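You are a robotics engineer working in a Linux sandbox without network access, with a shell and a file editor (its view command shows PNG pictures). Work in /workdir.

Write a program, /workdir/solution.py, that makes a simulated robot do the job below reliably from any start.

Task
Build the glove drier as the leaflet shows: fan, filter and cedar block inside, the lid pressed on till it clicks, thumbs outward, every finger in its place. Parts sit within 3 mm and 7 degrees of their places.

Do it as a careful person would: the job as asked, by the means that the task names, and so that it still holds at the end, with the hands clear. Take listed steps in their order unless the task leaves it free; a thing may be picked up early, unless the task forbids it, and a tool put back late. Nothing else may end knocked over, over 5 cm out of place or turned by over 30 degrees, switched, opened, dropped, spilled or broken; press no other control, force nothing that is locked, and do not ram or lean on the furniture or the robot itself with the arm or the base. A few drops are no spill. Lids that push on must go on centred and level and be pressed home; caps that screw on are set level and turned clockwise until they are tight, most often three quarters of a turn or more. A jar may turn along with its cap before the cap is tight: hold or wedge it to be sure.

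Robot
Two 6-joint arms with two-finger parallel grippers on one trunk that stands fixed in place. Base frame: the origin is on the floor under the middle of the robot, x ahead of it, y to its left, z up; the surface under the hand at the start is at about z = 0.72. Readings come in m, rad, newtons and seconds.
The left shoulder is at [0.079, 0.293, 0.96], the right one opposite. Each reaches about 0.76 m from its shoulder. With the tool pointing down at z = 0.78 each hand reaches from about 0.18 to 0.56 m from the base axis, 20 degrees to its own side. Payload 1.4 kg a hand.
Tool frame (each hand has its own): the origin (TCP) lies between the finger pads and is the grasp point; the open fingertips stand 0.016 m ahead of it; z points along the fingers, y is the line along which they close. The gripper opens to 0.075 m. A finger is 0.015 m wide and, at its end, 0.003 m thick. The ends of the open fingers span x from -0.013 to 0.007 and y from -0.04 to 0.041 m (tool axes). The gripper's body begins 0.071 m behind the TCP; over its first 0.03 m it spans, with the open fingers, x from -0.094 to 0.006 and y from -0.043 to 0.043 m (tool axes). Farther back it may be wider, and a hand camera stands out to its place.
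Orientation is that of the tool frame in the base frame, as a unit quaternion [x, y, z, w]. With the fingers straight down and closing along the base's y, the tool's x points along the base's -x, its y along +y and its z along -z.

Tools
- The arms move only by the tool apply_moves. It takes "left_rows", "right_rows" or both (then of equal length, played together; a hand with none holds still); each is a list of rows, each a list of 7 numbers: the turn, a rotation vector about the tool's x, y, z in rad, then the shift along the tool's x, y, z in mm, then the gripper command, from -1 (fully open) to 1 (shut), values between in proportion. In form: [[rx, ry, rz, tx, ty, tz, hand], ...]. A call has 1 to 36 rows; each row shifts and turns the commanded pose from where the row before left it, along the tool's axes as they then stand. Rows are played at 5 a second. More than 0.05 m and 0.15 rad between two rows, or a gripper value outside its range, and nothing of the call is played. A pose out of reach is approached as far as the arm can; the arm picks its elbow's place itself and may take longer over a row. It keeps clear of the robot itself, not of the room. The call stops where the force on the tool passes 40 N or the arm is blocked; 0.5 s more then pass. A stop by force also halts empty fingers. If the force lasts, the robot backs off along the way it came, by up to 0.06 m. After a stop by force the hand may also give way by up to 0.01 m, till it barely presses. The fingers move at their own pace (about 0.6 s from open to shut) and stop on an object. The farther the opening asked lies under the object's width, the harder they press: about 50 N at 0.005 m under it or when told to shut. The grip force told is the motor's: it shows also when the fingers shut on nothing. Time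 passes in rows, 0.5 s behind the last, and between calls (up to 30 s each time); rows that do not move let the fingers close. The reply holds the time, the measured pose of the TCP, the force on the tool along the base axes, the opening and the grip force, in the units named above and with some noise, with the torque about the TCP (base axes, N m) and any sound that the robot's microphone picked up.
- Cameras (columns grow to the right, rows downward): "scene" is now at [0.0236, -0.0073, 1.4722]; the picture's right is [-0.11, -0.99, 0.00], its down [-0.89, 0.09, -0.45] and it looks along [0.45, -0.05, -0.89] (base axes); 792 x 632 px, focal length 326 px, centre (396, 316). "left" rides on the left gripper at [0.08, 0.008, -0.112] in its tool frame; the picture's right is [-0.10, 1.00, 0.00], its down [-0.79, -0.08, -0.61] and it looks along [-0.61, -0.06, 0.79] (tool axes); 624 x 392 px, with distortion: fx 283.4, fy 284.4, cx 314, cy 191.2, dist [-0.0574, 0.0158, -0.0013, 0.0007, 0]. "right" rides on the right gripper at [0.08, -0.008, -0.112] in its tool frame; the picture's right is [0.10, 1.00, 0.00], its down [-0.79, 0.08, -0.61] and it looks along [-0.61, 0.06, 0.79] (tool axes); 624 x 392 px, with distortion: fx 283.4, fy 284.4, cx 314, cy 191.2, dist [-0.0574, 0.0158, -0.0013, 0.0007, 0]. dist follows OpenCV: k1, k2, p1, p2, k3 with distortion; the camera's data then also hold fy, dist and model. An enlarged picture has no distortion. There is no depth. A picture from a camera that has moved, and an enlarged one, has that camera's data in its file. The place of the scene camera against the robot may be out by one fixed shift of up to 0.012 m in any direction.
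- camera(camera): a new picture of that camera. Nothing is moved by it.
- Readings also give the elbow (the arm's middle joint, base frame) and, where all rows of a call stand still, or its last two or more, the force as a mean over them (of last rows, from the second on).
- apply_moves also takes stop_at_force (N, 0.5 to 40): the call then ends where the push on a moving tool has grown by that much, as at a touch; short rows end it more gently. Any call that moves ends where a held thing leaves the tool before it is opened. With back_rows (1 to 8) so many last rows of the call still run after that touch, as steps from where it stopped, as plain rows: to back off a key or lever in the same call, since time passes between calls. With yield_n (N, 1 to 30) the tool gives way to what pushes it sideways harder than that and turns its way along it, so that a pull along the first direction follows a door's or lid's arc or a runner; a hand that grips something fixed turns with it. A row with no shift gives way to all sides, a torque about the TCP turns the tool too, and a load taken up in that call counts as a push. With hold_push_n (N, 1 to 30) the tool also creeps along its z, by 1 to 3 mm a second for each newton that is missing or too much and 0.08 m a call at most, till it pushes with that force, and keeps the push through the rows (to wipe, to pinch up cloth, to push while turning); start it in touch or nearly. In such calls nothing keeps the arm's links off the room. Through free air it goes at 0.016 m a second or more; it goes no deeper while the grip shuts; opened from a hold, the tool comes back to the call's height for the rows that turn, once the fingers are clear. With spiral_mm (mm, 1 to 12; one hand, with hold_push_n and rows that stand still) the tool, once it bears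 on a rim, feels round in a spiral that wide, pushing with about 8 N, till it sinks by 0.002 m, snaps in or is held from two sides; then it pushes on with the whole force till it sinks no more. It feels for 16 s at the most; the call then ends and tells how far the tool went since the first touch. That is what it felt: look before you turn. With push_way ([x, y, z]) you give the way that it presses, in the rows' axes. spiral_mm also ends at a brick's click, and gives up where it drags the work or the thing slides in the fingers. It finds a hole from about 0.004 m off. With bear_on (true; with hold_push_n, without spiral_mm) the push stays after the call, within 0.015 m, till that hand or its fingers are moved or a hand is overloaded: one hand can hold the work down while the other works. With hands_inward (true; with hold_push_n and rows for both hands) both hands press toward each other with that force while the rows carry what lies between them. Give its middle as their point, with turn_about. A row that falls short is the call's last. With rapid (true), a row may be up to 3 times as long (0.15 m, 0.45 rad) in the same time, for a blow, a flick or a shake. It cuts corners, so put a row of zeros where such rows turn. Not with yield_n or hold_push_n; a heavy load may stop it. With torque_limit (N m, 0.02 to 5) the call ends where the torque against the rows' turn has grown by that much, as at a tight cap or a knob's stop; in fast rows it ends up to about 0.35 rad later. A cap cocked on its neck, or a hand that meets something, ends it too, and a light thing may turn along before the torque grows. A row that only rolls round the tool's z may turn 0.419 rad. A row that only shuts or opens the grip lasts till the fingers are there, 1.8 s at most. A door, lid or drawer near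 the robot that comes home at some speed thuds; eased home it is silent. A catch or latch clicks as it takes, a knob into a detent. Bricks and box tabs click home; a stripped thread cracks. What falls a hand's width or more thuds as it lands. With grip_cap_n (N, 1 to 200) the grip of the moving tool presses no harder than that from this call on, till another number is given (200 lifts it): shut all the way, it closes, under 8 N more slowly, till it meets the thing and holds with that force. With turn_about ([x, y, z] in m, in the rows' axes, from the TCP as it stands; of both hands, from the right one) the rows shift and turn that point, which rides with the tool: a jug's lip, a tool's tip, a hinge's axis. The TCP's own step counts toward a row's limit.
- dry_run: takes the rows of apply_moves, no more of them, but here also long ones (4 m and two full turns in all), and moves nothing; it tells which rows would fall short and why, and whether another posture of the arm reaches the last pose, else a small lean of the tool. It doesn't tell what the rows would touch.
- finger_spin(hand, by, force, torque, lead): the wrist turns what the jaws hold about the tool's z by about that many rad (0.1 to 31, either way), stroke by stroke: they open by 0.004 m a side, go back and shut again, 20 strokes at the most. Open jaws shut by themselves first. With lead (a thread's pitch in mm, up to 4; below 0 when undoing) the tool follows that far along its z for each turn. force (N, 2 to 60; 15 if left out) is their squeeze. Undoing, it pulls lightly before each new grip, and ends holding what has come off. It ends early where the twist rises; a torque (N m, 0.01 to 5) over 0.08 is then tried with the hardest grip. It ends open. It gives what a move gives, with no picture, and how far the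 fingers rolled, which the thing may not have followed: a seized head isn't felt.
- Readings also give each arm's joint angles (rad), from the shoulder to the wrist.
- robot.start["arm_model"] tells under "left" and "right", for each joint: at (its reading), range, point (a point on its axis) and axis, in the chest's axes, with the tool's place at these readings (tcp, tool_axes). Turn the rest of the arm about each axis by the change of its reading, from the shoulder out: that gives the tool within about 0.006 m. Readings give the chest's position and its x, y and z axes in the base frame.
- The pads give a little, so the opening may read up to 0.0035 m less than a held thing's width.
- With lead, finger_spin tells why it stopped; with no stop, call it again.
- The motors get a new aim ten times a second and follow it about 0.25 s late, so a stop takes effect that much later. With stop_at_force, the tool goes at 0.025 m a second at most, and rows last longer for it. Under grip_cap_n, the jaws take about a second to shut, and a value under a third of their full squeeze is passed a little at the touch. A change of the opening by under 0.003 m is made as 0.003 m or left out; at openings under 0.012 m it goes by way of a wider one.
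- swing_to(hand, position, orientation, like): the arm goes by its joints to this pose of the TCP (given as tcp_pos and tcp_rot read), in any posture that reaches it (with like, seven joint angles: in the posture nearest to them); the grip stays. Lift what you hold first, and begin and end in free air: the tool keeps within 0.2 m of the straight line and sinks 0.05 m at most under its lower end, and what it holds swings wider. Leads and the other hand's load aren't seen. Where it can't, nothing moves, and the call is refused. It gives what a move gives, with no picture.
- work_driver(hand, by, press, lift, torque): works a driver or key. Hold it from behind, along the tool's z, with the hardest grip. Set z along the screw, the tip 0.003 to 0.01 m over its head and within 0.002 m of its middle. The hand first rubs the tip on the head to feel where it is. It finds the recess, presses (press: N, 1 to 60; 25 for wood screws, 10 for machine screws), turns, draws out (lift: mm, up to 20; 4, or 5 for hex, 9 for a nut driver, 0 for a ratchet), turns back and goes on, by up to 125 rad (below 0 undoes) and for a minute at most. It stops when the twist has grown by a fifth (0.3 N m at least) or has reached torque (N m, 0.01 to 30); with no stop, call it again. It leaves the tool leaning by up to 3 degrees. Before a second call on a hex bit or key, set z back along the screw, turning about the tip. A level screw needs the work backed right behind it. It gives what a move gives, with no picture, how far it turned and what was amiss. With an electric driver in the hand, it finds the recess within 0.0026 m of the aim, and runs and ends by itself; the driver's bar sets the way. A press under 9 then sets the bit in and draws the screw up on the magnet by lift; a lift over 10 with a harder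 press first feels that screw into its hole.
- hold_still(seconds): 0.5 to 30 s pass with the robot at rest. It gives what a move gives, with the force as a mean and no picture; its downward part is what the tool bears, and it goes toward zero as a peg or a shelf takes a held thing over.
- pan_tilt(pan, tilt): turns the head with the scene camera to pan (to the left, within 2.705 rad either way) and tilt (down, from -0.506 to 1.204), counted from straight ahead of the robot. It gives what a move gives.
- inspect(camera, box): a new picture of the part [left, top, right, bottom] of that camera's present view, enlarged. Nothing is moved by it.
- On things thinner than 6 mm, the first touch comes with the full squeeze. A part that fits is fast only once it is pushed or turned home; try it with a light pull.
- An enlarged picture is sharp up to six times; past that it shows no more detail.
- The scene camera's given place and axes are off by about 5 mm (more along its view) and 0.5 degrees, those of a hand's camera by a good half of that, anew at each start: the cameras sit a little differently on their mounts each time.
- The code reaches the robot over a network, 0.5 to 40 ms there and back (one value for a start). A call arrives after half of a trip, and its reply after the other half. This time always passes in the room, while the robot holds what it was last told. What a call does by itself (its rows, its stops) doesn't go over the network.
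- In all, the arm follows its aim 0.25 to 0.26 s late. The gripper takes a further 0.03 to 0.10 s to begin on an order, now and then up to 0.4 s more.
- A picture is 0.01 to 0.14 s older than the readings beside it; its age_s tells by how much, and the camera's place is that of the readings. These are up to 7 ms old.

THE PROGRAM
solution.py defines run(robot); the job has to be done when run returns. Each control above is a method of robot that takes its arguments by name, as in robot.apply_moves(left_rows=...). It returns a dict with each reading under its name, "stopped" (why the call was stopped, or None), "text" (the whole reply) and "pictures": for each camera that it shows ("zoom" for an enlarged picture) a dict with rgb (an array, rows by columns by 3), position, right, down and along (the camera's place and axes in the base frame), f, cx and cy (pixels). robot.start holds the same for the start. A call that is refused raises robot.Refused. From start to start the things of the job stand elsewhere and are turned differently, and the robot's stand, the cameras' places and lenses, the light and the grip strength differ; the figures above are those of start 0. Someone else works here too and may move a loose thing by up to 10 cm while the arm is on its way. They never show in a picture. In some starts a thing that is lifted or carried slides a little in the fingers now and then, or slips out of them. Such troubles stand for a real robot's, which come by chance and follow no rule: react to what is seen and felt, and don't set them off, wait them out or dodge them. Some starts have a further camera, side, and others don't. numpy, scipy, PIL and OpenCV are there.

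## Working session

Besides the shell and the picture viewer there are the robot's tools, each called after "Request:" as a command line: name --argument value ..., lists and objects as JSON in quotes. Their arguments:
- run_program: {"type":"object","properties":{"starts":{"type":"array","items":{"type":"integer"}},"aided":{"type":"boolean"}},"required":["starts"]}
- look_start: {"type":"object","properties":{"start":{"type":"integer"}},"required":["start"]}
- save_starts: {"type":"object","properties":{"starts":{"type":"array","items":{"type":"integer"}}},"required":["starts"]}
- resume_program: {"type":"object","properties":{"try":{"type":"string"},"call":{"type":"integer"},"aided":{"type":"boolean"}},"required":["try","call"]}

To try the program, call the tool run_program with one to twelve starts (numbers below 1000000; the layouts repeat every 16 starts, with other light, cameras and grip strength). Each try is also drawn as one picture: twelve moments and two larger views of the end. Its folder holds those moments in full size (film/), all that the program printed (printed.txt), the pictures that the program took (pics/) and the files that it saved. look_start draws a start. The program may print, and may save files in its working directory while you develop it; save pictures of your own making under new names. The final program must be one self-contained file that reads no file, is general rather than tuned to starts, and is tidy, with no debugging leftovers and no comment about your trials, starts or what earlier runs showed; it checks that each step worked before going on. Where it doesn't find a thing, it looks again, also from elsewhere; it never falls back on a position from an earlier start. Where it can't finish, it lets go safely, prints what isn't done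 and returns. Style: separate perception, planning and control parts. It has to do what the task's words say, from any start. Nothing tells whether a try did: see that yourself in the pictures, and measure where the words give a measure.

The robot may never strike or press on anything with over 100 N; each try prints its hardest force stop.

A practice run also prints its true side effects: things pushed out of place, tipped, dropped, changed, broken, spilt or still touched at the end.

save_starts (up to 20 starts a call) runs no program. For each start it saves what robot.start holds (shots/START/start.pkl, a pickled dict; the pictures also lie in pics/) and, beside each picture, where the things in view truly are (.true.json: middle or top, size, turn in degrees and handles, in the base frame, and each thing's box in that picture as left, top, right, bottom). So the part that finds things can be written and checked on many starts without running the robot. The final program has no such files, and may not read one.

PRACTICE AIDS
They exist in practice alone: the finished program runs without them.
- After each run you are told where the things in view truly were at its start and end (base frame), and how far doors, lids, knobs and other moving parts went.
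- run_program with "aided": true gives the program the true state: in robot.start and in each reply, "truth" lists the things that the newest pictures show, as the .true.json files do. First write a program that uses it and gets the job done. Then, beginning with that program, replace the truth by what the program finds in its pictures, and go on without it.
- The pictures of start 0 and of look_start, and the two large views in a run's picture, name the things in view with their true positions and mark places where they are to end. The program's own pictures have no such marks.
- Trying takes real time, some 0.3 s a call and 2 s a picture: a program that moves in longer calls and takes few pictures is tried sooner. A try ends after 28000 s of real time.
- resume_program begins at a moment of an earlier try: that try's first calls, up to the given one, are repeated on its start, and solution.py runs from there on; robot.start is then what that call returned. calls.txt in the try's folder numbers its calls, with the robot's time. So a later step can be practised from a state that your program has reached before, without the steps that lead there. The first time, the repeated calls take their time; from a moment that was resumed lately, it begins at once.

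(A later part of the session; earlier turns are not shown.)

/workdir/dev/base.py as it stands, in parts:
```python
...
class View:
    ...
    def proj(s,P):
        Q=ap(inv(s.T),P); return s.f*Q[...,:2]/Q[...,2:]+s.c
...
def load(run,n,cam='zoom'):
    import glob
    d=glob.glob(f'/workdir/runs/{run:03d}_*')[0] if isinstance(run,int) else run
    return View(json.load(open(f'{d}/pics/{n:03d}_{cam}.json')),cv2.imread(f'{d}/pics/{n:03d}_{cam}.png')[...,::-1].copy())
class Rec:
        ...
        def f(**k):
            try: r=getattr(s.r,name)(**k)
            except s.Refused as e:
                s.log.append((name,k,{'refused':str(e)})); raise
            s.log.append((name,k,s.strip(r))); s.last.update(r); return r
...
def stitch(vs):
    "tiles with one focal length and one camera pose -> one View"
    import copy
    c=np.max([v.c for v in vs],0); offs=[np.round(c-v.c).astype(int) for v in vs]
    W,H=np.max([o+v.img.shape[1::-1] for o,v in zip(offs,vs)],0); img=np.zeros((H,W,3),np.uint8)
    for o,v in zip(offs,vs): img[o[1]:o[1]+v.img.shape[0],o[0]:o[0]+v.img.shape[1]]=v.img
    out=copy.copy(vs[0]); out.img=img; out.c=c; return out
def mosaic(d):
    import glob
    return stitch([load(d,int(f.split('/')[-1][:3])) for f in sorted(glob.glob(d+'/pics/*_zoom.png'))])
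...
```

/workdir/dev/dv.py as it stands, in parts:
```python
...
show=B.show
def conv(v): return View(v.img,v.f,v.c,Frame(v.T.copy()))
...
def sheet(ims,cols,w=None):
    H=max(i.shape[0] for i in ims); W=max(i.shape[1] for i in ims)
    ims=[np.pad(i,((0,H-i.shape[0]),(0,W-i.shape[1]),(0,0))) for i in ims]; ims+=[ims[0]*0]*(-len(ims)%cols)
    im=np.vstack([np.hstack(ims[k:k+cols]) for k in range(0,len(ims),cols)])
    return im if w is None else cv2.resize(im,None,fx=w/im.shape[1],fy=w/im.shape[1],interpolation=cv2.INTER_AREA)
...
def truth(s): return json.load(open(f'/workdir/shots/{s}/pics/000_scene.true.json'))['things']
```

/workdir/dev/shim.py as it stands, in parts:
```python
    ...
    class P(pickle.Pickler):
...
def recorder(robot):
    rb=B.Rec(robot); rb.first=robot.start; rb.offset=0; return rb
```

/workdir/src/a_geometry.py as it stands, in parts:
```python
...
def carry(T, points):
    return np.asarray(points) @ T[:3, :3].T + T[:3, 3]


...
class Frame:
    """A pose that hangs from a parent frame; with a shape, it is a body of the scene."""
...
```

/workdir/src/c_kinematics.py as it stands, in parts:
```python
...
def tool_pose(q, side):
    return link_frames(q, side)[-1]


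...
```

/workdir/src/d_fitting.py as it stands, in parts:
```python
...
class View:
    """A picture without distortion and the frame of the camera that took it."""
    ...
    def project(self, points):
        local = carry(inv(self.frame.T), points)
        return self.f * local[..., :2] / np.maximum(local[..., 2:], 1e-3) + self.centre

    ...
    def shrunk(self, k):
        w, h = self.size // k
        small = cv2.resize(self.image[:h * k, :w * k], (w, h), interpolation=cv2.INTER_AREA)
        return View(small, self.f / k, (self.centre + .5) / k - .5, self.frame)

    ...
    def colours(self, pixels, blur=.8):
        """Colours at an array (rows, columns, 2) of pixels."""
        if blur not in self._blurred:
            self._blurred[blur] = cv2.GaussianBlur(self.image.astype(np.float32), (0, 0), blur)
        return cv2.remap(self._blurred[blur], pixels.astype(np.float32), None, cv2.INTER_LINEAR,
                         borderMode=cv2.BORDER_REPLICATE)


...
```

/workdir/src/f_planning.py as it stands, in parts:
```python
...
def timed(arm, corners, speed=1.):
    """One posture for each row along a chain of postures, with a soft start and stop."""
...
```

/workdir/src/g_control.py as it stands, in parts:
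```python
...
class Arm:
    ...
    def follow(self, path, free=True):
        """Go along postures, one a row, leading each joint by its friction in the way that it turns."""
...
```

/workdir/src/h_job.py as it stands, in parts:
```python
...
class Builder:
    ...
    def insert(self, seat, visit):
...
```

```bash
cd /workdir; sed -n 66,131p dev/base.py; cat > /tmp/w/m.py <<'E'
import sys; sys.path.insert(0,'/workdir/dev')
from dv import *
v=B.mosaic('/workdir/runs/004_start13'); print(v.img.shape,v.f,v.c,v.T)
show(cv2.resize(v.img,None,fx=.5,fy=.5,interpolation=cv2.INTER_AREA))
E
python3 /tmp/w/m.py; python3 -c "
import pickle
s=pickle.load(open('/workdir/shots/3/start.pkl','rb')); print({k:(v if k not in('pictures','text','arm_model') else list(v) if k!='text' else '') for k,v in s.items()})"
```

```text
def load(run,n,cam='zoom'):
    import glob
    d=glob.glob(f'/workdir/runs/{run:03d}_*')[0] if isinstance(run,int) else run
    return View(json.load(open(f'{d}/pics/{n:03d}_{cam}.json')),cv2.imread(f'{d}/pics/{n:03d}_{cam}.png')[...,::-1].copy())
class Rec:
    "robot wrapper that records all calls (no images)"
    def __init__(s,robot):
        s.r=robot; s.start=robot.start; s.Refused=robot.Refused; s.log=[('start',{},s.strip(robot.start))]; s.last=dict(robot.start)
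    def strip(s,r): return {k:({c:{a:b for a,b in p.items() if a!='rgb'} for c,p in v.items()} if k=='pictures' else v) for k,v in r.items()}
    def __getattr__(s,name):
        def f(**k):
            try: r=getattr(s.r,name)(**k)
            except s.Refused as e:
                s.log.append((name,k,{'refused':str(e)})); raise
            s.log.append((name,k,s.strip(r))); s.last.update(r); return r
        return f
    def save(s): pickle.dump(s.log,open('log.pkl','wb'))
def getlog(run):
    import glob
    return pickle.load(open(glob.glob(f'/workdir/runs/{run:03d}_*')[0]+'/log.pkl','rb'))
def rows_between(Ts,g):
    rows=[]
    for A,B in zip(Ts,Ts[1:]):
        D=inv(A)@B; rows.append([*map(float,rotvec(D[:3,:3])),*map(float,D[:3,3]*1000),g])
    return rows
def interp(A,B,n):
    w=rotvec(A[:3,:3].T@B[:3,:3])
    return [pose(A[:3,:3]@rot(w*t),A[:3,3]+(B[:3,3]-A[:3,3])*t) for t in np.linspace(0,1,n+1)]
def goto(rb,h,T,g=-1,step=.035,still=1,**k):
    A=tcp_of(rb.last,h); n=int(max(np.linalg.norm(T[:3,3]-A[:3,3])/step,np.linalg.norm(rotvec(A[:3,:3].T@T[:3,:3]))/.13))+1
    rows=rows_between(interp(A,T,n),g)+[[0,0,0,0,0,0,g]]*still
    for i in range(0,len(rows),36): r=rb.apply_moves(**{h+'_rows':rows[i:i+36]},**k)
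    return r
def swing(rb,h,T):
    return rb.swing_to(hand=h,position=T[:3,3].tolist(),orientation=Rotation.from_matrix(T[:3,:3]).as_quat().tolist())
def stitch(vs):
    "tiles with one focal length and one camera pose -> one View"
    import copy
    c=np.max([v.c for v in vs],0); offs=[np.round(c-v.c).astype(int) for v in vs]
    W,H=np.max([o+v.img.shape[1::-1] for o,v in zip(offs,vs)],0); img=np.zeros((H,W,3),np.uint8)
    for o,v in zip(offs,vs): img[o[1]:o[1]+v.img.shape[0],o[0]:o[0]+v.img.shape[1]]=v.img
    out=copy.copy(vs[0]); out.img=img; out.c=c; return out
def mosaic(d):
    import glob
    return stitch([load(d,int(f.split('/')[-1][:3])) for f in sorted(glob.glob(d+'/pics/*_zoom.png'))])
def show(img,name='/tmp/a.png',s=1):
    if s!=1: img=cv2.resize(img,None,fx=s,fy=s,interpolation=cv2.INTER_AREA if s<1 else cv2.INTER_CUBIC)
    cv2.imwrite(name,np.ascontiguousarray(img[...,::-1]))
def goj(rb,h,q,g=-1,still=1,**k):
    q0=q_of(rb.last,h); n=1
    while True:
        rows=rows_between([fk(q0+(q-q0)*t,h) for t in np.linspace(0,1,n+1)],g); a=np.array(rows)
        if np.linalg.norm(a[:,:3],axis=1).max()<.14 and np.linalg.norm(a[:,3:6],axis=1).max()<40: break
        n+=1
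    rows+=[[0,0,0,0,0,0,g]]*still
    for i in range(0,len(rows),36): r=rb.apply_moves(**{h+'_rows':rows[i:i+36]},**k)
    return r
def scene_tiles(rb):
    v=View(rb.camera(camera='scene')['pictures']['scene'])
    uv=v.proj(np.array([[x,y,z] for x in (.16,.70) for y in (-.62,.58) for z in (.72,.80)]))
    lo=np.maximum(uv.min(0).astype(int),0); hi=np.minimum(uv.max(0),(792,632))
    for y in range(lo[1],int(hi[1])-10,105):
        for x in range(lo[0],int(hi[0])-10,132):
            x=int(min(x,660)); rb.inspect(camera='scene',box=[x,y,x+132,y+105])
    return v
def park(h): return np.array([.45*SIDE[h],-.15,1.8,1.48,np.pi/2,.1*SIDE[h]])
(1892, 4368, 3) 2237.1 [1991.5  612.5] [[ 0.0006 -0.8683  0.496   0.028 ]
 [-1.     -0.0006  0.0003  0.0001]
 [ 0.     -0.496  -0.8683  1.4758]
 [ 0.      0.      0.      1.    ]]
{'stopped': None, 'text': '', 'clock': 0.0, 'left_tcp_pos': [0.2819, 0.4342, 0.9712], 'left_tcp_rot': [-0.004, 1.0, 0.004, -0.003], 'left_wrist_force': [0.8, -0.3, -0.1], 'left_moment': [0.0, -0.01, -0.05], 'left_width': 0.075, 'left_finger_force': 0.0, 'left_joint angles': [-0.463, 0.101, 0.0, 1.756, 1.288, 1.58, -0.454], 'left_elbow': [0.1019, 0.3211, 1.223], 'right_tcp_pos': [0.2817, -0.1786, 1.0057], 'right_tcp_rot': [-0.002, 1.0, 0.004, -0.003], 'right_wrist_force': [0.3, -1.0, -0.1], 'right_moment': [0.0, 0.01, -0.03], 'right_width': 0.075, 'right_finger_force': 0.0, 'right_joint angles': [0.422, 0.082, 0.0, 1.639, 1.422, 1.56, 0.419], 'right_elbow': [0.098, -0.2831, 1.2228], 'chest position': [0.0001, -0.0, 0.96], 'chest axes': [[1.0, 0.0, 0.0], [0.0, 1.0, 0.0], [0.0, 0.0, 1.0]], 'head pan, tilt': [-0.021, 1.004], 'pictures': ['scene', 'right', 'left'], 'arm_model': ['left', 'right']}
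```

View /tmp/a.png

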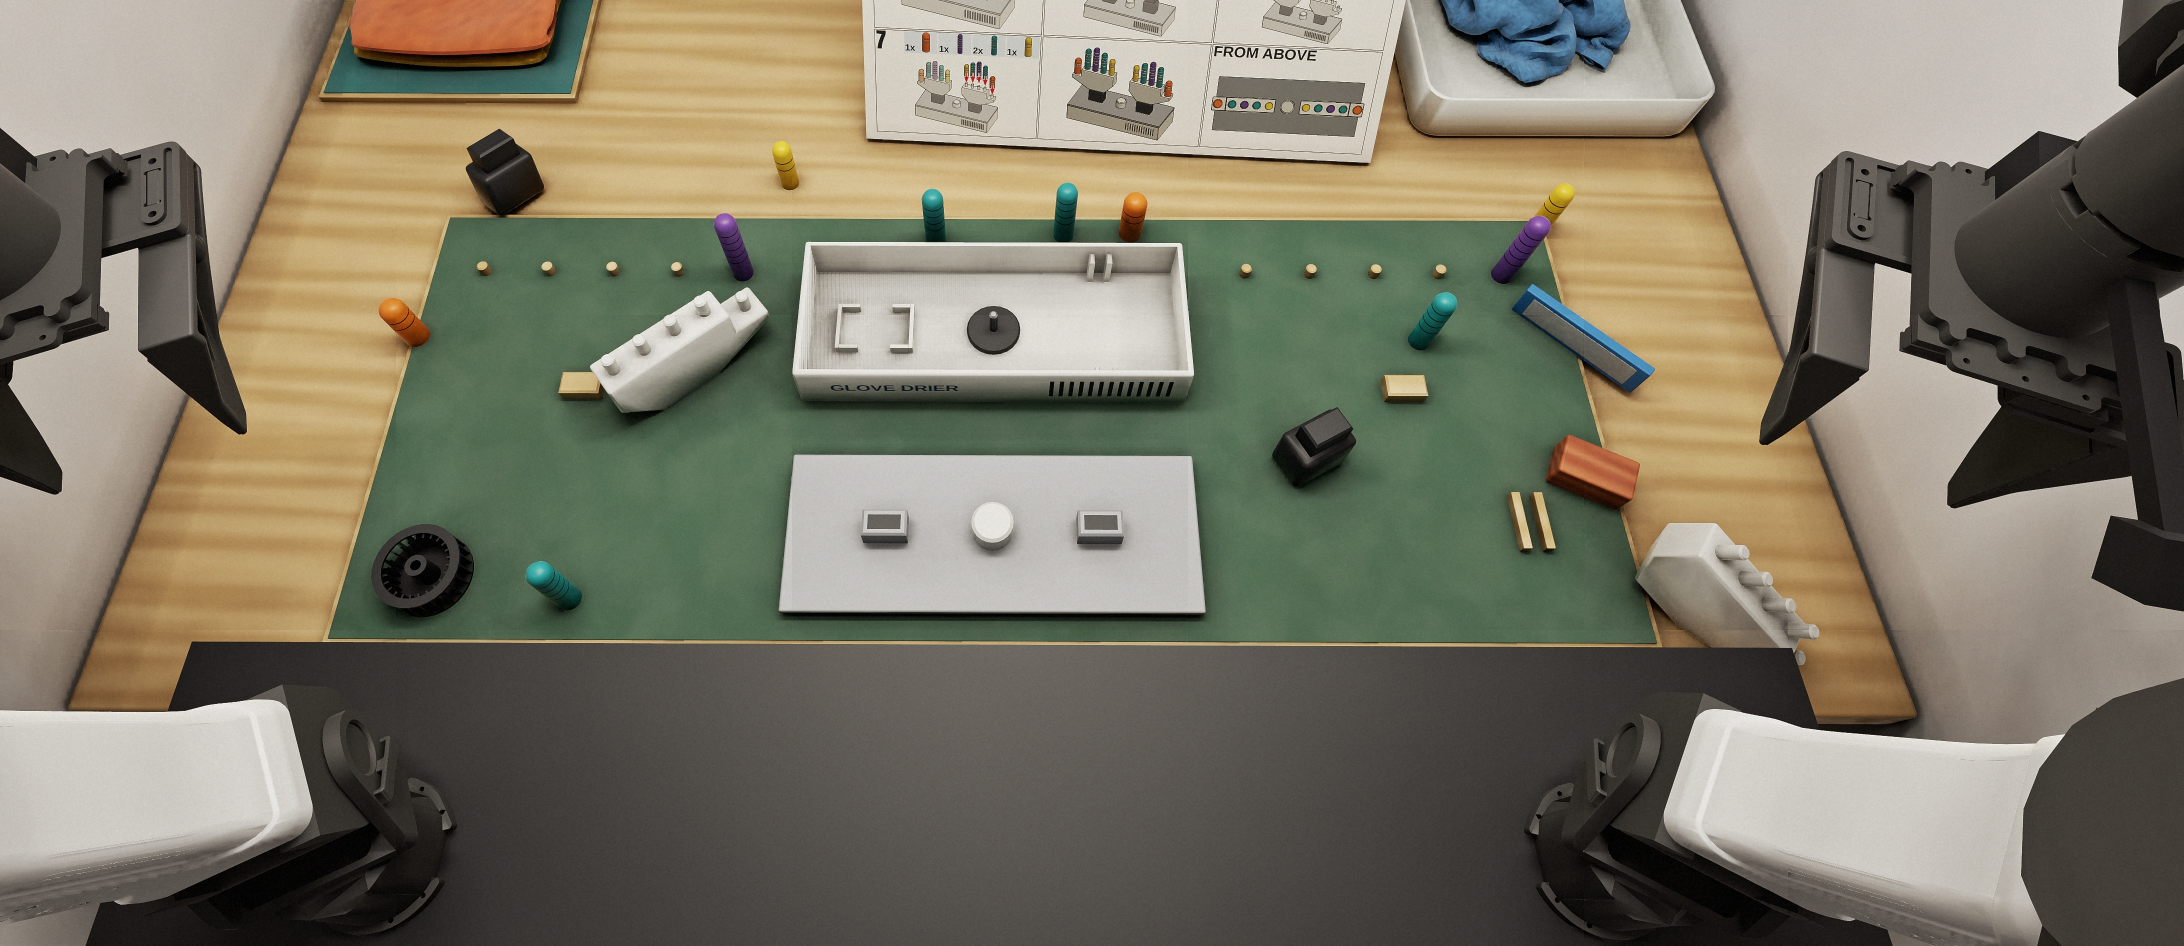

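```bash
cd /workdir; cat > /tmp/w/m.py <<'E'
import sys; sys.path.insert(0,'/workdir/dev')
from dv import *
for s in range(16):
    st=pickle.load(open(f'/workdir/shots/{s}/start.pkl','rb')); p=st['pictures']['scene']
    print(s,truth(s)[0]['centre'],list(st['pictures']),p['rgb'].shape,round(p['f']),'dist' in p,st['left_tcp_pos'],st['right_tcp_pos'])
class F: start=st
a=Arm(F,'left'); T=tool_pose(a.rest,1); P=carry(T,HAND_POINTS+np.outer(HAND_RIDES,Y)*.0375); print(T[:3,3],P.min(0),P.max(0))
E
python3 /tmp/w/m.py
```

```text
0 [0.47, 0.0, 0.752] ['scene', 'right', 'left'] (632, 792, 3) 326 False [0.3499, 0.1825, 0.9505] [0.2621, -0.4592, 0.9857]
1 [0.42, -0.1, 0.752] ['scene', 'right', 'left'] (632, 792, 3) 390 False [0.2969, 0.4038, 0.9471] [0.3078, -0.2484, 1.0077]
2 [0.42, -0.05, 0.752] ['scene', 'right', 'left'] (632, 792, 3) 367 False [0.2526, 0.0975, 1.008] [0.3578, -0.1619, 0.9503]
3 [0.47, 0.0, 0.752] ['scene', 'right', 'left'] (632, 792, 3) 387 False [0.2819, 0.4342, 0.9712] [0.2817, -0.1786, 1.0057]
4 [0.42, -0.05, 0.752] ['scene', 'right', 'left'] (632, 792, 3) 351 False [0.3232, 0.089, 0.9503] [0.3323, -0.2127, 0.9898]
5 [0.42, 0.05, 0.752] ['scene', 'right', 'left'] (632, 792, 3) 313 False [0.2498, 0.4734, 0.9746] [0.3097, -0.1217, 0.9888]
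6 [0.47, 0.0, 0.752] ['scene', 'right', 'left'] (632, 792, 3) 380 False [0.2647, 0.4597, 0.9774] [0.2598, -0.4651, 0.9785]
7 [0.47, 0.0, 0.752] ['scene', 'right', 'left'] (632, 792, 3) 400 False [0.3045, 0.1349, 0.9833] [0.2515, -0.4741, 0.9483]
8 [0.426, -0.034, 0.752] ['scene', 'right', 'left'] (632, 792, 3) 338 False [0.2672, 0.4535, 0.9479] [0.2546, -0.4723, 0.9698]
9 [0.42, -0.05, 0.752] ['scene', 'right', 'left'] (632, 792, 3) 361 False [0.2816, 0.4344, 0.9954] [0.2954, -0.1538, 0.9812]
10 [0.42, -0.05, 0.752] ['scene', 'right', 'left'] (632, 792, 3) 367 False [0.263, 0.4587, 0.9474] [0.3464, -0.1859, 0.9502]
11 [0.47, 0.0, 0.752] ['scene', 'right', 'left'] (632, 792, 3) 297 False [0.3006, 0.143, 0.9788] [0.3122, -0.114, 0.9505]
12 [0.47, -0.05, 0.752] ['scene', 'right', 'left'] (632, 792, 3) 363 False [0.2751, 0.447, 0.9463] [0.3606, -0.1573, 0.9503]
13 [0.42, 0.0, 0.752] ['scene', 'right', 'left'] (632, 792, 3) 373 False [0.3397, 0.5037, 0.9518] [0.2504, -0.4737, 1.007]
14 [0.42, -0.05, 0.752] ['scene', 'right', 'left'] (632, 792, 3) 306 False [0.3146, 0.1145, 0.9501] [0.2989, -0.1461, 0.9781]
15 [0.47, 0.0, 0.752] ['scene', 'right', 'left'] (632, 792, 3) 310 False [0.2678, 0.4526, 0.986] [0.355, -0.1709, 0.95]
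[0.2279 0.386  1.0207] [0.1191 0.3233 1.0052] [0.3328 0.4743 1.1915]
```

```bash
cd /workdir; cat > /tmp/w/m.py <<'E'
import sys; sys.path.insert(0,'/workdir/dev')
from dv import *
C=np.array([.028,0,1.476])
for q in ([.45,-.15,1.8,1.48,np.pi/2,.1],[.3,-.15,1.55,1.4,np.pi/2,.1],[.33,-.15,1.65,1.45,np.pi/2,.3],[.3,-.1,1.6,1.45,np.pi/2,.3]):
    T=tool_pose(np.array(q),1); P=carry(T,HAND_POINTS+np.outer(HAND_RIDES,Y)*.0375); S=C+(P-C)*((.72-C[2])/(P[:,2:]-C[2]))
    print(T[:3,3],P.min(0),P.max(0),S[:,1].min())
E
python3 /tmp/w/m.py
cat > solution.py <<'E'
import sys; sys.path.insert(0,'/workdir/dev')
from shim import *
def run(robot):
    rb=recorder(robot); rb.pan_tilt(pan=0.,tilt=1.05)
    arms=[Arm(rb,n) for n in SIDES]
    for a in arms: a.follow(timed(a,[a.q,np.array([.3*a.side,-.1,1.6,1.45,np.pi/2,.3*a.side])]))
    v=B.View(rb.inspect(camera='scene',box=[0,0,792,632])['pictures']['zoom'])
    uv=v.proj(np.array([[x,y,z] for x in (.17,.78) for y in (-.68,.68) for z in (.72,)])); lo=np.maximum(uv.min(0).astype(int),0); hi=np.minimum(uv.max(0),(792,632))
    tiles=[B.View(rb.inspect(camera='scene',box=[x,y,x+264,y+210])['pictures']['zoom']) for y in (int(hi[1])-420,int(hi[1])-210) for x in (0,264,528)]
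    m=B.stitch(tiles); pickle.dump((m.img,m.f,m.c,m.T,rb.last.get('truth'),[a.q for a in arms]),open('mosaic.pkl','wb'))
E
```

```text
[0.2279 0.386  1.0207] [0.1191 0.3233 1.0052] [0.3328 0.4743 1.1915] 0.5557670596139682
[0.2985 0.3784 1.0807] [0.1518 0.3102 1.0628] [0.3762 0.4484 1.266 ] 0.621074821684066
[0.2688 0.3853 1.0543] [0.1404 0.3196 1.0358] [0.3509 0.4448 1.2352] 0.5940366204719847
[0.2838 0.3828 1.056 ] [0.1559 0.3173 1.0375] [0.3645 0.4406 1.2368] 0.5921904137034619
```

Request:
run_program --starts '[17,19,21,23,25,26]' --aided true

```text
start 17: the program ran to its end; ended at 5 s after 10 calls; force stops 0; side effects: none; picture: runs/019_start17/film.png
truly, at the start (base frame, m): glove drier base middle [0.42, -0.1, 0.752], turned -90.0 degrees; fan wheel middle [0.369, 0.139, 0.741], turned -14.0 degrees; air filter middle [0.428, -0.499, 0.744], turned 171.0 degrees; cedar block middle [0.182, -0.364, 0.738], turned 98.0 degrees; wrist tube middle [0.231, 0.227, 0.758], turned 166.0 degrees; drier palm middle [0.247, 0.33, 0.768], turned -173.0 degrees; little finger tube middle [0.546, 0.207, 0.745], turned 111.0 degrees; medium finger tube middle [0.217, 0.175, 0.761], turned 180.0 degrees; long finger tube middle [0.475, 0.095, 0.766], turned -90.0 degrees; medium finger tube middle [0.51, 0.171, 0.761], turned -155.0 degrees; thumb tube middle [0.295, 0.182, 0.753], turned -61.0 degrees; wrist tube middle [0.375, -0.291, 0.758], turned 162.0 degrees; drier palm middle [0.375, -0.414, 0.768], turned -90.0 degrees; little finger tube middle [0.368, -0.508, 0.754], turned 3.0 degrees; medium finger tube middle [0.514, 0.006, 0.761], turned -121.0 degrees; long finger tube middle [0.475, -0.495, 0.766], turned -90.0 degrees
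truly, at the end (base frame, m): glove drier base middle [0.42, -0.1, 0.752], turned -90.0 degrees; fan wheel middle [0.369, 0.139, 0.741], turned -14.0 degrees; air filter middle [0.428, -0.499, 0.744], turned 171.0 degrees; cedar block middle [0.182, -0.364, 0.738], turned 98.0 degrees; wrist tube middle [0.231, 0.227, 0.758], turned 166.0 degrees; drier palm middle [0.247, 0.33, 0.768], turned -173.0 degrees; little finger tube middle [0.546, 0.207, 0.745], turned 111.0 degrees; medium finger tube middle [0.217, 0.175, 0.761], turned 180.0 degrees; long finger tube middle [0.475, 0.095, 0.766], turned -90.0 degrees; medium finger tube middle [0.51, 0.171, 0.761], turned -155.0 degrees; thumb tube middle [0.295, 0.182, 0.753], turned -61.0 degrees; wrist tube middle [0.375, -0.291, 0.758], turned 162.0 degrees; drier palm middle [0.375, -0.414, 0.768], turned -90.0 degrees; little finger tube middle [0.368, -0.508, 0.754], turned 3.0 degrees; medium finger tube middle [0.514, 0.006, 0.761], turned -121.0 degrees; long finger tube middle [0.475, -0.495, 0.766], turned -90.0 degrees

start 19: the program ran to its end; ended at 5 s after 10 calls; force stops 0; side effects: none; picture: runs/019_start19/film.png
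truly, at the start (base frame, m): glove drier base middle [0.47, 0.0, 0.752], turned -90.0 degrees; fan wheel middle [0.567, 0.437, 0.741], turned 135.0 degrees; air filter middle [0.279, -0.465, 0.73], turned 90.0 degrees; cedar block middle [0.288, -0.333, 0.741], turned -96.0 degrees; wrist tube middle [0.365, 0.201, 0.758], turned 174.0 degrees; drier palm middle [0.411, 0.509, 0.734], turned -12.0 degrees; little finger tube middle [0.491, 0.318, 0.754], turned 95.0 degrees; medium finger tube middle [0.413, 0.206, 0.761], turned -78.0 degrees; long finger tube middle [0.525, 0.195, 0.766], turned -90.0 degrees; medium finger tube middle [0.61, 0.069, 0.752], turned 95.0 degrees; thumb tube middle [0.246, 0.289, 0.753], turned -86.0 degrees; wrist tube middle [0.45, -0.278, 0.758], turned -50.0 degrees; drier palm middle [0.463, -0.438, 0.768], turned -173.0 degrees; little finger tube middle [0.416, -0.175, 0.754], turned -1.0 degrees; medium finger tube middle [0.487, -0.16, 0.761], turned -178.0 degrees; long finger tube middle [0.525, -0.395, 0.766], turned -90.0 degrees
truly, at the end (base frame, m): glove drier base middle [0.47, 0.0, 0.752], turned -90.0 degrees; fan wheel middle [0.567, 0.437, 0.741], turned 135.0 degrees; air filter middle [0.279, -0.465, 0.73], turned 90.0 degrees; cedar block middle [0.288, -0.333, 0.741], turned -96.0 degrees; wrist tube middle [0.365, 0.201, 0.758], turned 174.0 degrees; drier palm middle [0.411, 0.509, 0.734], turned -12.0 degrees; little finger tube middle [0.491, 0.318, 0.754], turned 95.0 degrees; medium finger tube middle [0.413, 0.206, 0.761], turned -78.0 degrees; long finger tube middle [0.525, 0.195, 0.766], turned -90.0 degrees; medium finger tube middle [0.61, 0.069, 0.752], turned 95.0 degrees; thumb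 tube middle [0.246, 0.289, 0.753], turned -86.0 degrees; wrist tube middle [0.45, -0.278, 0.758], turned -50.0 degrees; drier palm middle [0.463, -0.438, 0.768], turned -173.0 degrees; little finger tube middle [0.416, -0.175, 0.754], turned -1.0 degrees; medium finger tube middle [0.487, -0.16, 0.761], turned -178.0 degrees; long finger tube middle [0.525, -0.395, 0.766], turned -90.0 degrees

start 21: the program ran to its end; ended at 5 s after 10 calls; force stops 0; side effects: none; picture: runs/019_start21/film.png
truly, at the start (base frame, m): glove drier base middle [0.42, 0.05, 0.752], turned -90.0 degrees; fan wheel middle [0.23, 0.422, 0.741], turned -32.0 degrees; air filter middle [0.258, -0.137, 0.744], turned -123.0 degrees; cedar block middle [0.182, -0.262, 0.738], turned -82.0 degrees; wrist tube middle [0.291, 0.315, 0.758], turned -79.0 degrees; drier palm middle [0.36, 0.391, 0.769], turned -82.0 degrees; little finger tube middle [0.521, 0.218, 0.754], turned -113.0 degrees; medium finger tube middle [0.294, 0.417, 0.761], turned -165.0 degrees; long finger tube middle [0.475, 0.245, 0.766], turned -90.0 degrees; medium finger tube middle [0.555, 0.259, 0.752], turned -90.0 degrees; thumb tube middle [0.514, 0.444, 0.753], turned -15.0 degrees; wrist tube middle [0.317, -0.206, 0.758], turned -168.0 degrees; drier palm middle [0.375, -0.364, 0.768], turned -97.0 degrees; little finger tube middle [0.455, -0.398, 0.745], turned 168.0 degrees; medium finger tube middle [0.517, 0.097, 0.761], turned 52.0 degrees; long finger tube middle [0.475, -0.345, 0.766], turned -90.0 degrees
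truly, at the end (base frame, m): glove drier base middle [0.42, 0.05, 0.752], turned -90.0 degrees; fan wheel middle [0.23, 0.422, 0.741], turned -32.0 degrees; air filter middle [0.258, -0.137, 0.744], turned -123.0 degrees; cedar block middle [0.182, -0.262, 0.738], turned -82.0 degrees; wrist tube middle [0.291, 0.315, 0.758], turned -79.0 degrees; drier palm middle [0.36, 0.391, 0.769], turned -82.0 degrees; little finger tube middle [0.521, 0.218, 0.754], turned -113.0 degrees; medium finger tube middle [0.294, 0.417, 0.761], turned -165.0 degrees; long finger tube middle [0.475, 0.245, 0.766], turned -90.0 degrees; medium finger tube middle [0.555, 0.259, 0.752], turned -90.0 degrees; thumb tube middle [0.514, 0.444, 0.753], turned -15.0 degrees; wrist tube middle [0.317, -0.206, 0.758], turned -168.0 degrees; drier palm middle [0.375, -0.364, 0.768], turned -97.0 degrees; little finger tube middle [0.455, -0.398, 0.745], turned 168.0 degrees; medium finger tube middle [0.517, 0.097, 0.761], turned 52.0 degrees; long finger tube middle [0.475, -0.345, 0.766], turned -90.0 degrees

start 23: the program ran to its end; ended at 7 s after 10 calls; force stops 0; side effects: none; picture: runs/019_start23/film.png
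truly, at the start (base frame, m): glove drier base middle [0.47, 0.0, 0.752], turned -90.0 degrees; fan wheel middle [0.267, 0.395, 0.741], turned -172.0 degrees; air filter middle [0.309, -0.416, 0.744], turned -112.0 degrees; cedar block middle [0.439, -0.2, 0.741], turned -168.0 degrees; wrist tube middle [0.388, 0.275, 0.758], turned 151.0 degrees; drier palm middle [0.451, 0.407, 0.768], turned -87.0 degrees; little finger tube middle [0.588, 0.03, 0.745], turned 150.0 degrees; medium finger tube middle [0.388, 0.473, 0.728], turned -176.0 degrees; long finger tube middle [0.525, 0.195, 0.766], turned -90.0 degrees; medium finger tube middle [0.466, 0.234, 0.761], turned -76.0 degrees; thumb tube middle [0.212, 0.291, 0.729], turned 86.0 degrees; wrist tube middle [0.255, -0.352, 0.758], turned 69.0 degrees; drier palm middle [0.423, -0.437, 0.768], turned -88.0 degrees; little finger tube middle [0.353, -0.339, 0.754], turned -169.0 degrees; medium finger tube middle [0.611, -0.008, 0.737], turned -82.0 degrees; long finger tube middle [0.525, -0.395, 0.766], turned -90.0 degrees
truly, at the end (base frame, m): glove drier base middle [0.47, 0.0, 0.752], turned -90.0 degrees; fan wheel middle [0.267, 0.395, 0.741], turned -172.0 degrees; air filter middle [0.309, -0.416, 0.744], turned -112.0 degrees; cedar block middle [0.439, -0.2, 0.741], turned -168.0 degrees; wrist tube middle [0.388, 0.275, 0.758], turned 151.0 degrees; drier palm middle [0.451, 0.407, 0.768], turned -87.0 degrees; little finger tube middle [0.588, 0.03, 0.745], turned 150.0 degrees; medium finger tube middle [0.388, 0.473, 0.728], turned -176.0 degrees; long finger tube middle [0.525, 0.195, 0.766], turned -90.0 degrees; medium finger tube middle [0.466, 0.234, 0.761], turned -76.0 degrees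; thumb tube middle [0.212, 0.291, 0.729], turned 86.0 degrees; wrist tube middle [0.255, -0.352, 0.758], turned 69.0 degrees; drier palm middle [0.423, -0.437, 0.768], turned -88.0 degrees; little finger tube middle [0.353, -0.339, 0.754], turned -169.0 degrees; medium finger tube middle [0.611, -0.008, 0.737], turned -82.0 degrees; long finger tube middle [0.525, -0.395, 0.766], turned -90.0 degrees

start 25: the program ran to its end; ended at 6 s after 10 calls; force stops 0; side effects: none; picture: runs/019_start25/film.png
truly, at the start (base frame, m): glove drier base middle [0.42, -0.05, 0.752], turned -90.0 degrees; fan wheel middle [0.22, 0.23, 0.741], turned -4.0 degrees; air filter middle [0.23, -0.277, 0.744], turned -67.0 degrees; cedar block middle [0.425, -0.399, 0.741], turned 55.0 degrees; wrist tube middle [0.386, 0.137, 0.758], turned -147.0 degrees; drier palm middle [0.377, 0.375, 0.768], turned 110.0 degrees; little finger tube middle [0.556, 0.249, 0.727], turned 88.0 degrees; medium finger tube middle [0.508, 0.312, 0.761], turned 137.0 degrees; long finger tube middle [0.475, 0.145, 0.766], turned -90.0 degrees; medium finger tube middle [0.523, 0.123, 0.761], turned -20.0 degrees; thumb tube middle [0.232, 0.332, 0.753], turned -62.0 degrees; wrist tube middle [0.322, -0.298, 0.758], turned 83.0 degrees; drier palm middle [0.389, -0.218, 0.768], turned 0.0 degrees; little finger tube middle [0.277, -0.219, 0.754], turned -66.0 degrees; medium finger tube middle [0.546, -0.06, 0.752], turned 52.0 degrees; long finger tube middle [0.475, -0.445, 0.766], turned -90.0 degrees
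truly, at the end (base frame, m): glove drier base middle [0.42, -0.05, 0.752], turned -90.0 degrees; fan wheel middle [0.22, 0.23, 0.741], turned -4.0 degrees; air filter middle [0.23, -0.277, 0.744], turned -67.0 degrees; cedar block middle [0.425, -0.399, 0.741], turned 55.0 degrees; wrist tube middle [0.386, 0.137, 0.758], turned -147.0 degrees; drier palm middle [0.377, 0.375, 0.768], turned 110.0 degrees; little finger tube middle [0.556, 0.249, 0.727], turned 88.0 degrees; medium finger tube middle [0.508, 0.312, 0.761], turned 137.0 degrees; long finger tube middle [0.475, 0.145, 0.766], turned -90.0 degrees; medium finger tube middle [0.523, 0.123, 0.761], turned -20.0 degrees; thumb tube middle [0.232, 0.332, 0.753], turned -62.0 degrees; wrist tube middle [0.322, -0.298, 0.758], turned 83.0 degrees; drier palm middle [0.389, -0.218, 0.768], turned 0.0 degrees; little finger tube middle [0.277, -0.219, 0.754], turned -66.0 degrees; medium finger tube middle [0.546, -0.06, 0.752], turned 52.0 degrees; long finger tube middle [0.475, -0.445, 0.766], turned -90.0 degrees

start 26: the program ran to its end; ended at 7 s after 10 calls; force stops 0; side effects: none; picture: runs/019_start26/film.png
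truly, at the start (base frame, m): glove drier base middle [0.42, -0.05, 0.752], turned -90.0 degrees; fan wheel middle [0.313, 0.237, 0.741], turned 85.0 degrees; air filter middle [0.201, -0.356, 0.744], turned -9.0 degrees; cedar block middle [0.366, -0.496, 0.74], turned 136.0 degrees; wrist tube middle [0.195, 0.28, 0.758], turned -19.0 degrees; drier palm middle [0.505, 0.447, 0.734], turned 9.0 degrees; little finger tube middle [0.555, 0.238, 0.727], turned 90.0 degrees; medium finger tube middle [0.317, 0.141, 0.761], turned 98.0 degrees; long finger tube middle [0.475, 0.145, 0.766], turned -90.0 degrees; medium finger tube middle [0.51, 0.131, 0.761], turned -83.0 degrees; thumb tube middle [0.51, 0.346, 0.753], turned 108.0 degrees; wrist tube middle [0.299, -0.229, 0.758], turned -61.0 degrees; drier palm middle [0.33, -0.353, 0.768], turned -90.0 degrees; little finger tube middle [0.252, -0.397, 0.754], turned 173.0 degrees; medium finger tube middle [0.504, -0.124, 0.761], turned -122.0 degrees; long finger tube middle [0.475, -0.445, 0.766], turned -90.0 degrees
truly, at the end (base frame, m): glove drier base middle [0.42, -0.05, 0.752], turned -90.0 degrees; fan wheel middle [0.313, 0.237, 0.741], turned 85.0 degrees; air filter middle [0.201, -0.356, 0.744], turned -9.0 degrees; cedar block middle [0.366, -0.496, 0.74], turned 136.0 degrees; wrist tube middle [0.195, 0.28, 0.758], turned -19.0 degrees; drier palm middle [0.505, 0.447, 0.734], turned 9.0 degrees; little finger tube middle [0.555, 0.238, 0.727], turned 90.0 degrees; medium finger tube middle [0.317, 0.141, 0.761], turned 98.0 degrees; long finger tube middle [0.475, 0.145, 0.766], turned -90.0 degrees; medium finger tube middle [0.51, 0.131, 0.761], turned -83.0 degrees; thumb tube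 middle [0.51, 0.346, 0.753], turned 108.0 degrees; wrist tube middle [0.299, -0.229, 0.758], turned -61.0 degrees; drier palm middle [0.33, -0.353, 0.768], turned -90.0 degrees; little finger tube middle [0.252, -0.397, 0.754], turned 173.0 degrees; medium finger tube middle [0.504, -0.124, 0.761], turned -122.0 degrees; long finger tube middle [0.475, -0.445, 0.766], turned -90.0 degrees
```

```bash
cd /workdir; mkdir -p data; cat > /tmp/w/mk.py <<'E'
import sys; sys.path.insert(0,'/workdir/dev')
from dv import *
for d in glob.glob('/workdir/runs/019_start*'):
    s=int(d.split('start')[1]); img,f,c,T,tr,q=pickle.load(open(d+'/mosaic.pkl','rb')); pickle.dump((img,f,c,T,tr),open(f'/workdir/data/m{s}.pkl','wb'))
    print(s,img.shape,f,c); 
print(tr if not isinstance(tr,dict) else tr.keys())
for d,s in (('004_start0',0),('004_start3',3),('004_start13',13),('007_start16',16)):
    try:
        v=B.mosaic('/workdir/runs/'+d) if s!=16 else B.stitch([B.load('/workdir/runs/'+d,int(f.split('/')[-1][:3])) for f in sorted(glob.glob('/workdir/runs/'+d+'/pics/*_zoom.png'))[:18]])
        w=conv(v).shrunk(2); pickle.dump((w.image,w.f,w.centre,v.T,None),open(f'/workdir/data/m{s}.pkl','wb')); print(s,w.image.shape)
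    except Exception as e: print(s,e)
show(sheet([pickle.load(open(f'/workdir/data/m{s}.pkl','rb'))[0] for s in (17,19,21,23,25,26)],2,2000))
E
python3 /tmp/w/mk.py | cut -c1-700
```

```text
17 (1262, 2376, 3) 939.1 [1187.5  936.5]
19 (1262, 2376, 3) 952.4 [1187.5  930.5]
21 (1262, 2376, 3) 926.3 [1187.5  939.5]
23 (1262, 2376, 3) 1048.0 [1187.5  900.5]
25 (1262, 2376, 3) 1111.8 [1187.5  876.5]
26 (1261, 2376, 3) 900.9 [1187.5  947.5]
[{'name': 'glove drier base', 'centre': [0.42, -0.05, 0.752], 'size': [0.28, 0.11, 0.046], 'yaw': -90.0, 'tilt': 0, 'foot_top_z': [0.729, 0.775]}, {'name': 'fan wheel', 'centre': [0.313, 0.237, 0.741], 'size': [0.056, 0.056, 0.024], 'yaw': 85.0, 'tilt': 0, 'foot_top_z': [0.729, 0.753]}, {'name': 'air filter', 'centre': [0.201, -0.356, 0.744], 'size': [0.008, 0.101, 0.03], 'yaw': -9.0, 'tilt': 0, 'foot_top_z': [0.729, 0.759]}, {'name': 'cedar block', 'centre': [0.366, -0.496, 0.74], 'size': [0.05, 0.03, 0.024], 'yaw': 136.0, 'tilt': 17, 'foot_top_z': [0.72, 0.76]}, {'name': 'wrist tube', 'centre': [0.195, 0.28, 0.758], 'size': [0.044, 0.03, 0.058], 'yaw': -19.0, 'tilt': 0, 'foot_top_z': [0.72
0 (631, 1980, 3)
3 (946, 2226, 3)
13 (946, 2184, 3)
16 (631, 1980, 3)
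```

View /tmp/a.png

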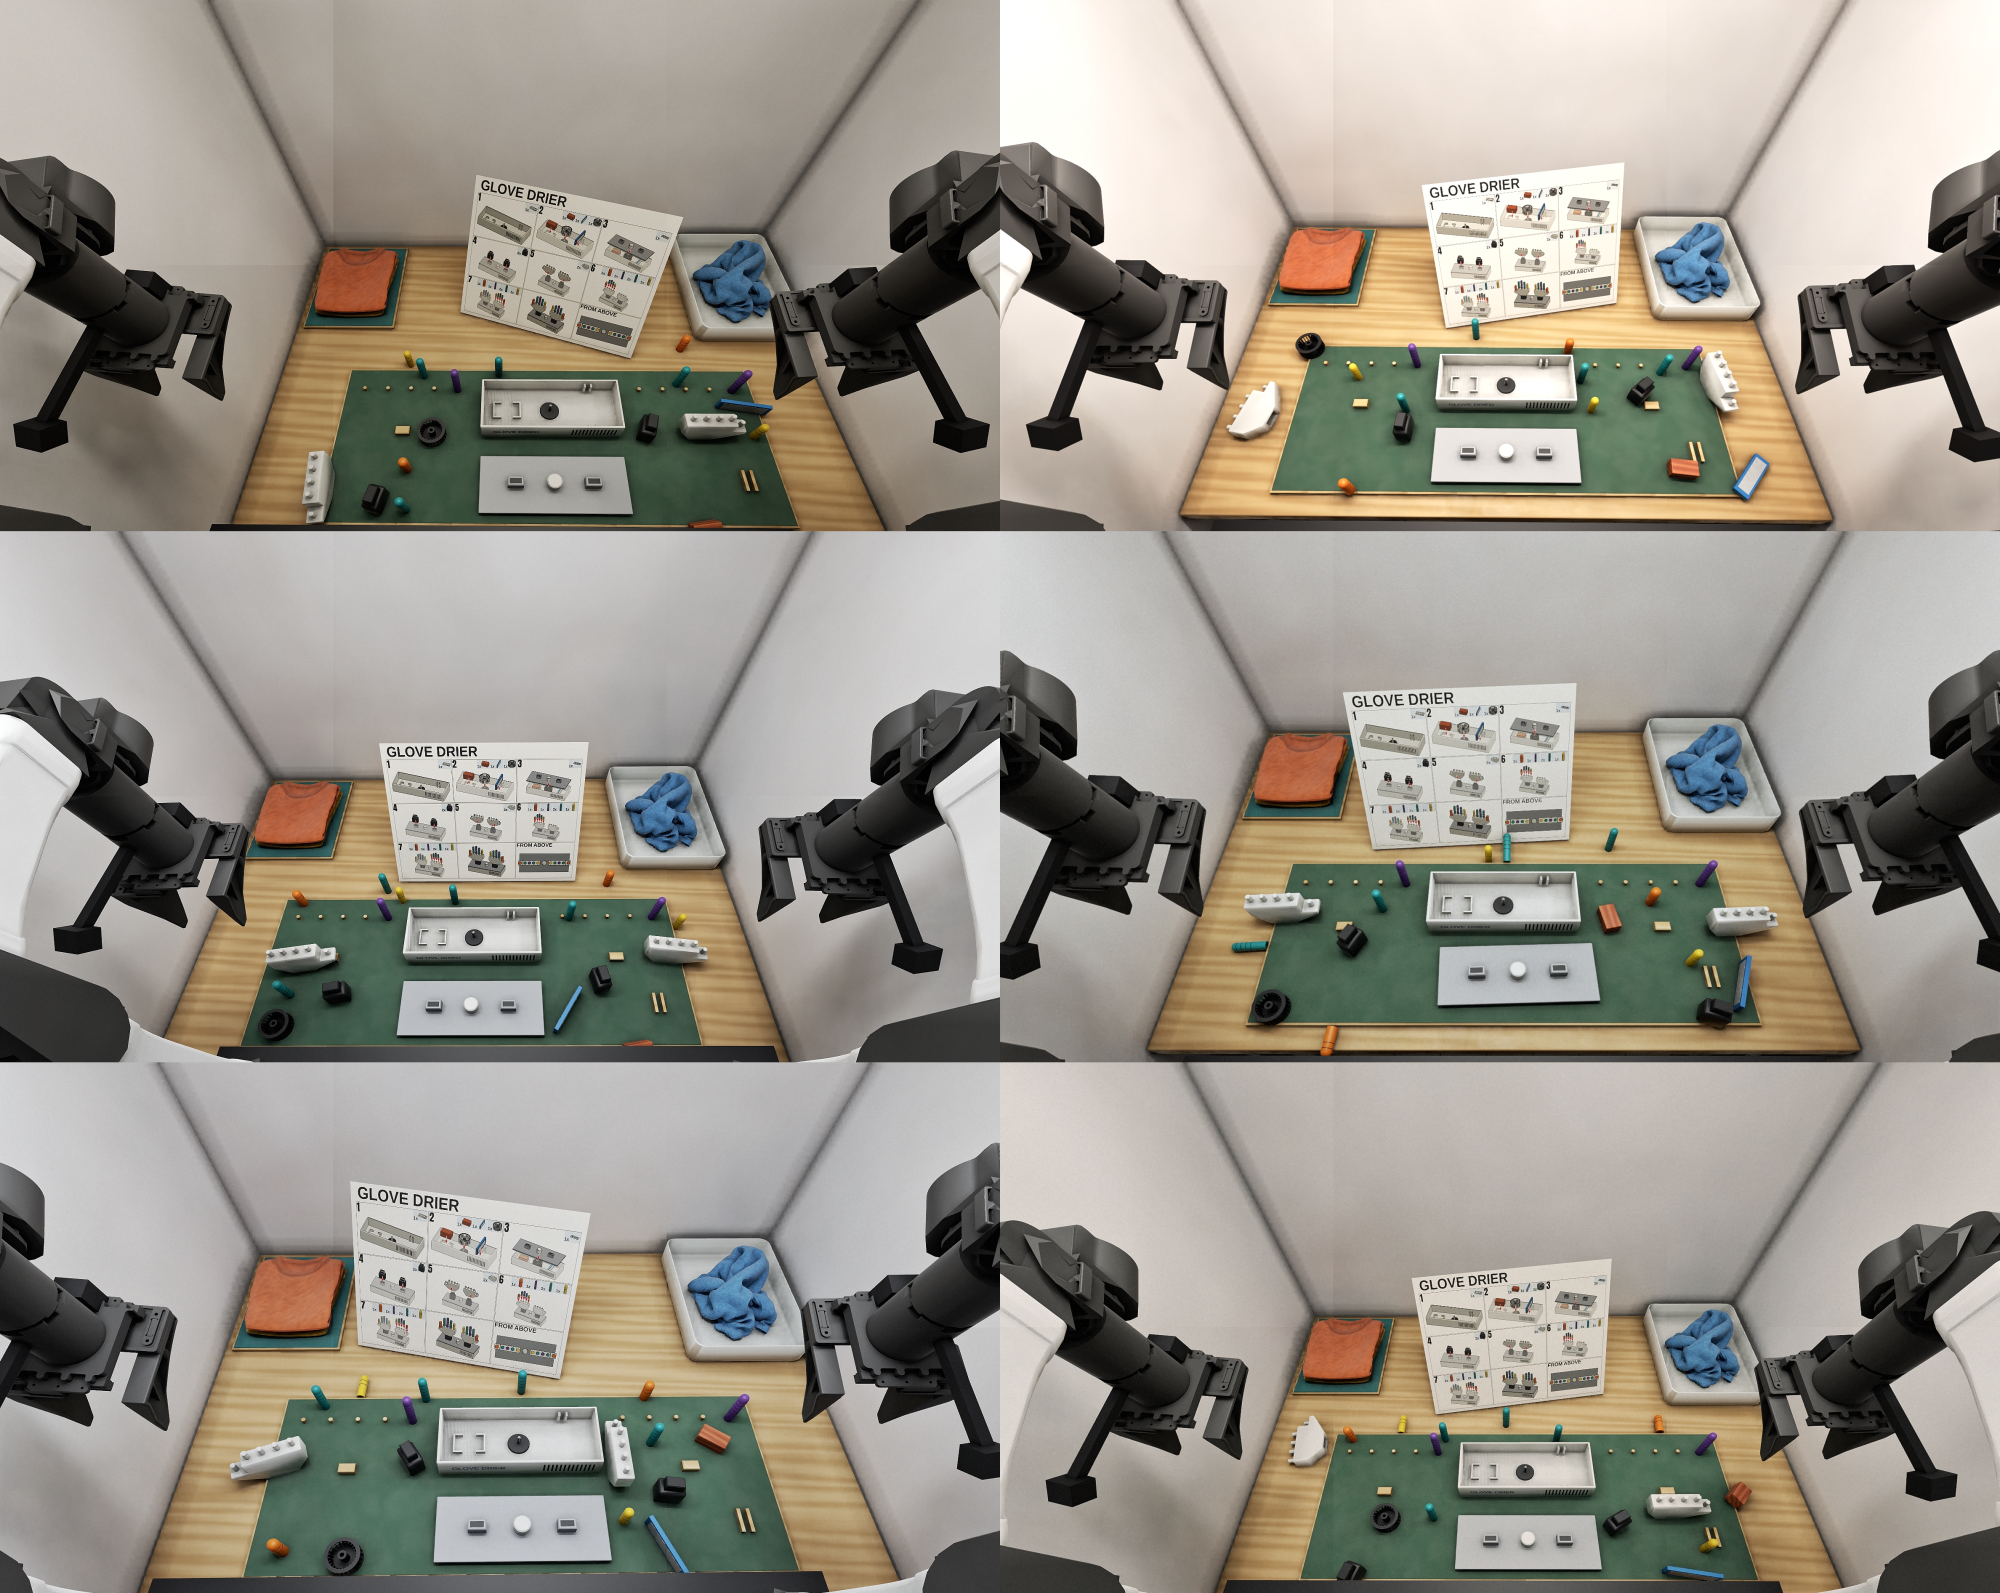

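```bash
cd /workdir; cat > /tmp/w/col.py <<'E'
import sys; sys.path.insert(0,'/workdir/dev')
from dv import *
panels=[]
acc=np.zeros((360,500,3)); cnt=np.zeros((360,500))
for s in (0,3,13,16,17,19,21,23,25,26):
    img,f,c,T,tr=pickle.load(open(f'/workdir/data/m{s}.pkl','rb')); v=View(img,f,c,Frame(T)); t=truth(s%16); bx,by=t[0]['centre'][:2]
    def med(x,y,z,n=40):
        P=np.stack(np.meshgrid(np.linspace(*x,n),np.linspace(*y,n),[z]),-1).reshape(n,n,3)+(bx,by,0); return np.median(v.colours(v.project(P)).reshape(-1,3),0)
    fe,wo,li=med((-.2,.08),(-.4,.4),.729),med((.13,.17),(-.5,.5),.72),med((-.18,-.14),(-.11,.11),.74)
    print(s,fe.round(),wo.round(),li.round(),(fe/li).round(2),(wo/li).round(2))
    im=cv2.GaussianBlur(img.astype(np.float32),(0,0),1.)*(175/li).astype(np.float32)
    pts=v.project(np.array([[-.22,-.56,.72],[.15,-.56,.72],[.15,.56,.72],[-.22,.56,.72]])+(bx,by,0)); m=np.zeros(img.shape[:2],np.uint8); cv2.fillConvexPoly(m,pts.astype(np.int32),1)
    g=np.hypot(cv2.Sobel(im,-1,1,0),cv2.Sobel(im,-1,0,1)).max(2)/8; m=(m>0)&(g<5)
    px=im[m]; hsv=cv2.cvtColor(px[None]/255,cv2.COLOR_RGB2HSV)[0]
    r=(359-hsv[:,1]*359).astype(int).clip(0,359); h=np.where(hsv[:,0]<60,hsv[:,0]*4,240+(hsv[:,0]-60)*.86).astype(int).clip(0,499)
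    np.add.at(acc,(r,h),px); np.add.at(cnt,(r,h),1)
im=acc/np.maximum(cnt,1)[...,None]; a=np.clip(np.log1p(cnt)/3,0,1)[...,None]; im=(im*a+255*(1-a)).clip(0,255).astype(np.uint8); im=cv2.resize(im,None,fx=2,fy=2,interpolation=cv2.INTER_NEAREST)
for h in (10,20,30,40,50,60,120,150,180,210,240,270,300):
    x=int(2*(h*4 if h<60 else 240+(h-60)*.86)); cv2.line(im,(x,0),(x,720),(0,0,0)); cv2.putText(im,str(h),(x+2,12),0,.4,(0,0,0))
for s in np.arange(.1,1,.1): y=int(2*(359-s*359)); cv2.line(im,(0,y),(1000,y),(150,150,150)); cv2.putText(im,f'{s:.1f}',(975,y),0,.4,(0,0,0))
show(im)
E
python3 /tmp/w/col.py
```

```text
0 [73. 97. 76.] [198. 163. 110.] [183. 181. 178.] [0.4  0.53 0.43] [1.08 0.9  0.62]
3 [ 80. 109.  90.] [188. 174. 128.] [175. 184. 189.] [0.46 0.59 0.47] [1.08 0.94 0.68]
13 [ 88. 113.  87.] [204. 178. 126.] [191. 189. 185.] [0.46 0.6  0.47] [1.07 0.94 0.68]
16 [ 76. 101.  81.] [184. 160. 115.] [175. 176. 177.] [0.43 0.57 0.46] [1.05 0.91 0.65]
17 [61. 81. 61.] [176. 144.  93.] [160. 158. 153.] [0.38 0.51 0.4 ] [1.1  0.91 0.61]
19 [ 98. 125.  98.] [246. 207. 144.] [226. 220. 216.] [0.43 0.57 0.45] [1.09 0.94 0.66]
21 [72. 98. 81.] [191. 163. 116.] [179. 182. 185.] [0.4  0.54 0.44] [1.07 0.9  0.62]
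23 [ 76. 103.  83.] [190. 166. 118.] [181. 184. 186.] [0.42 0.56 0.45] [1.05 0.9  0.63]
25 [ 82. 112.  95.] [199. 178. 138.] [185. 188. 193.] [0.44 0.59 0.49] [1.08 0.95 0.71]
26 [ 76. 103.  82.] [199. 169. 120.] [182. 181. 178.] [0.42 0.57 0.46] [1.09 0.94 0.67]
```

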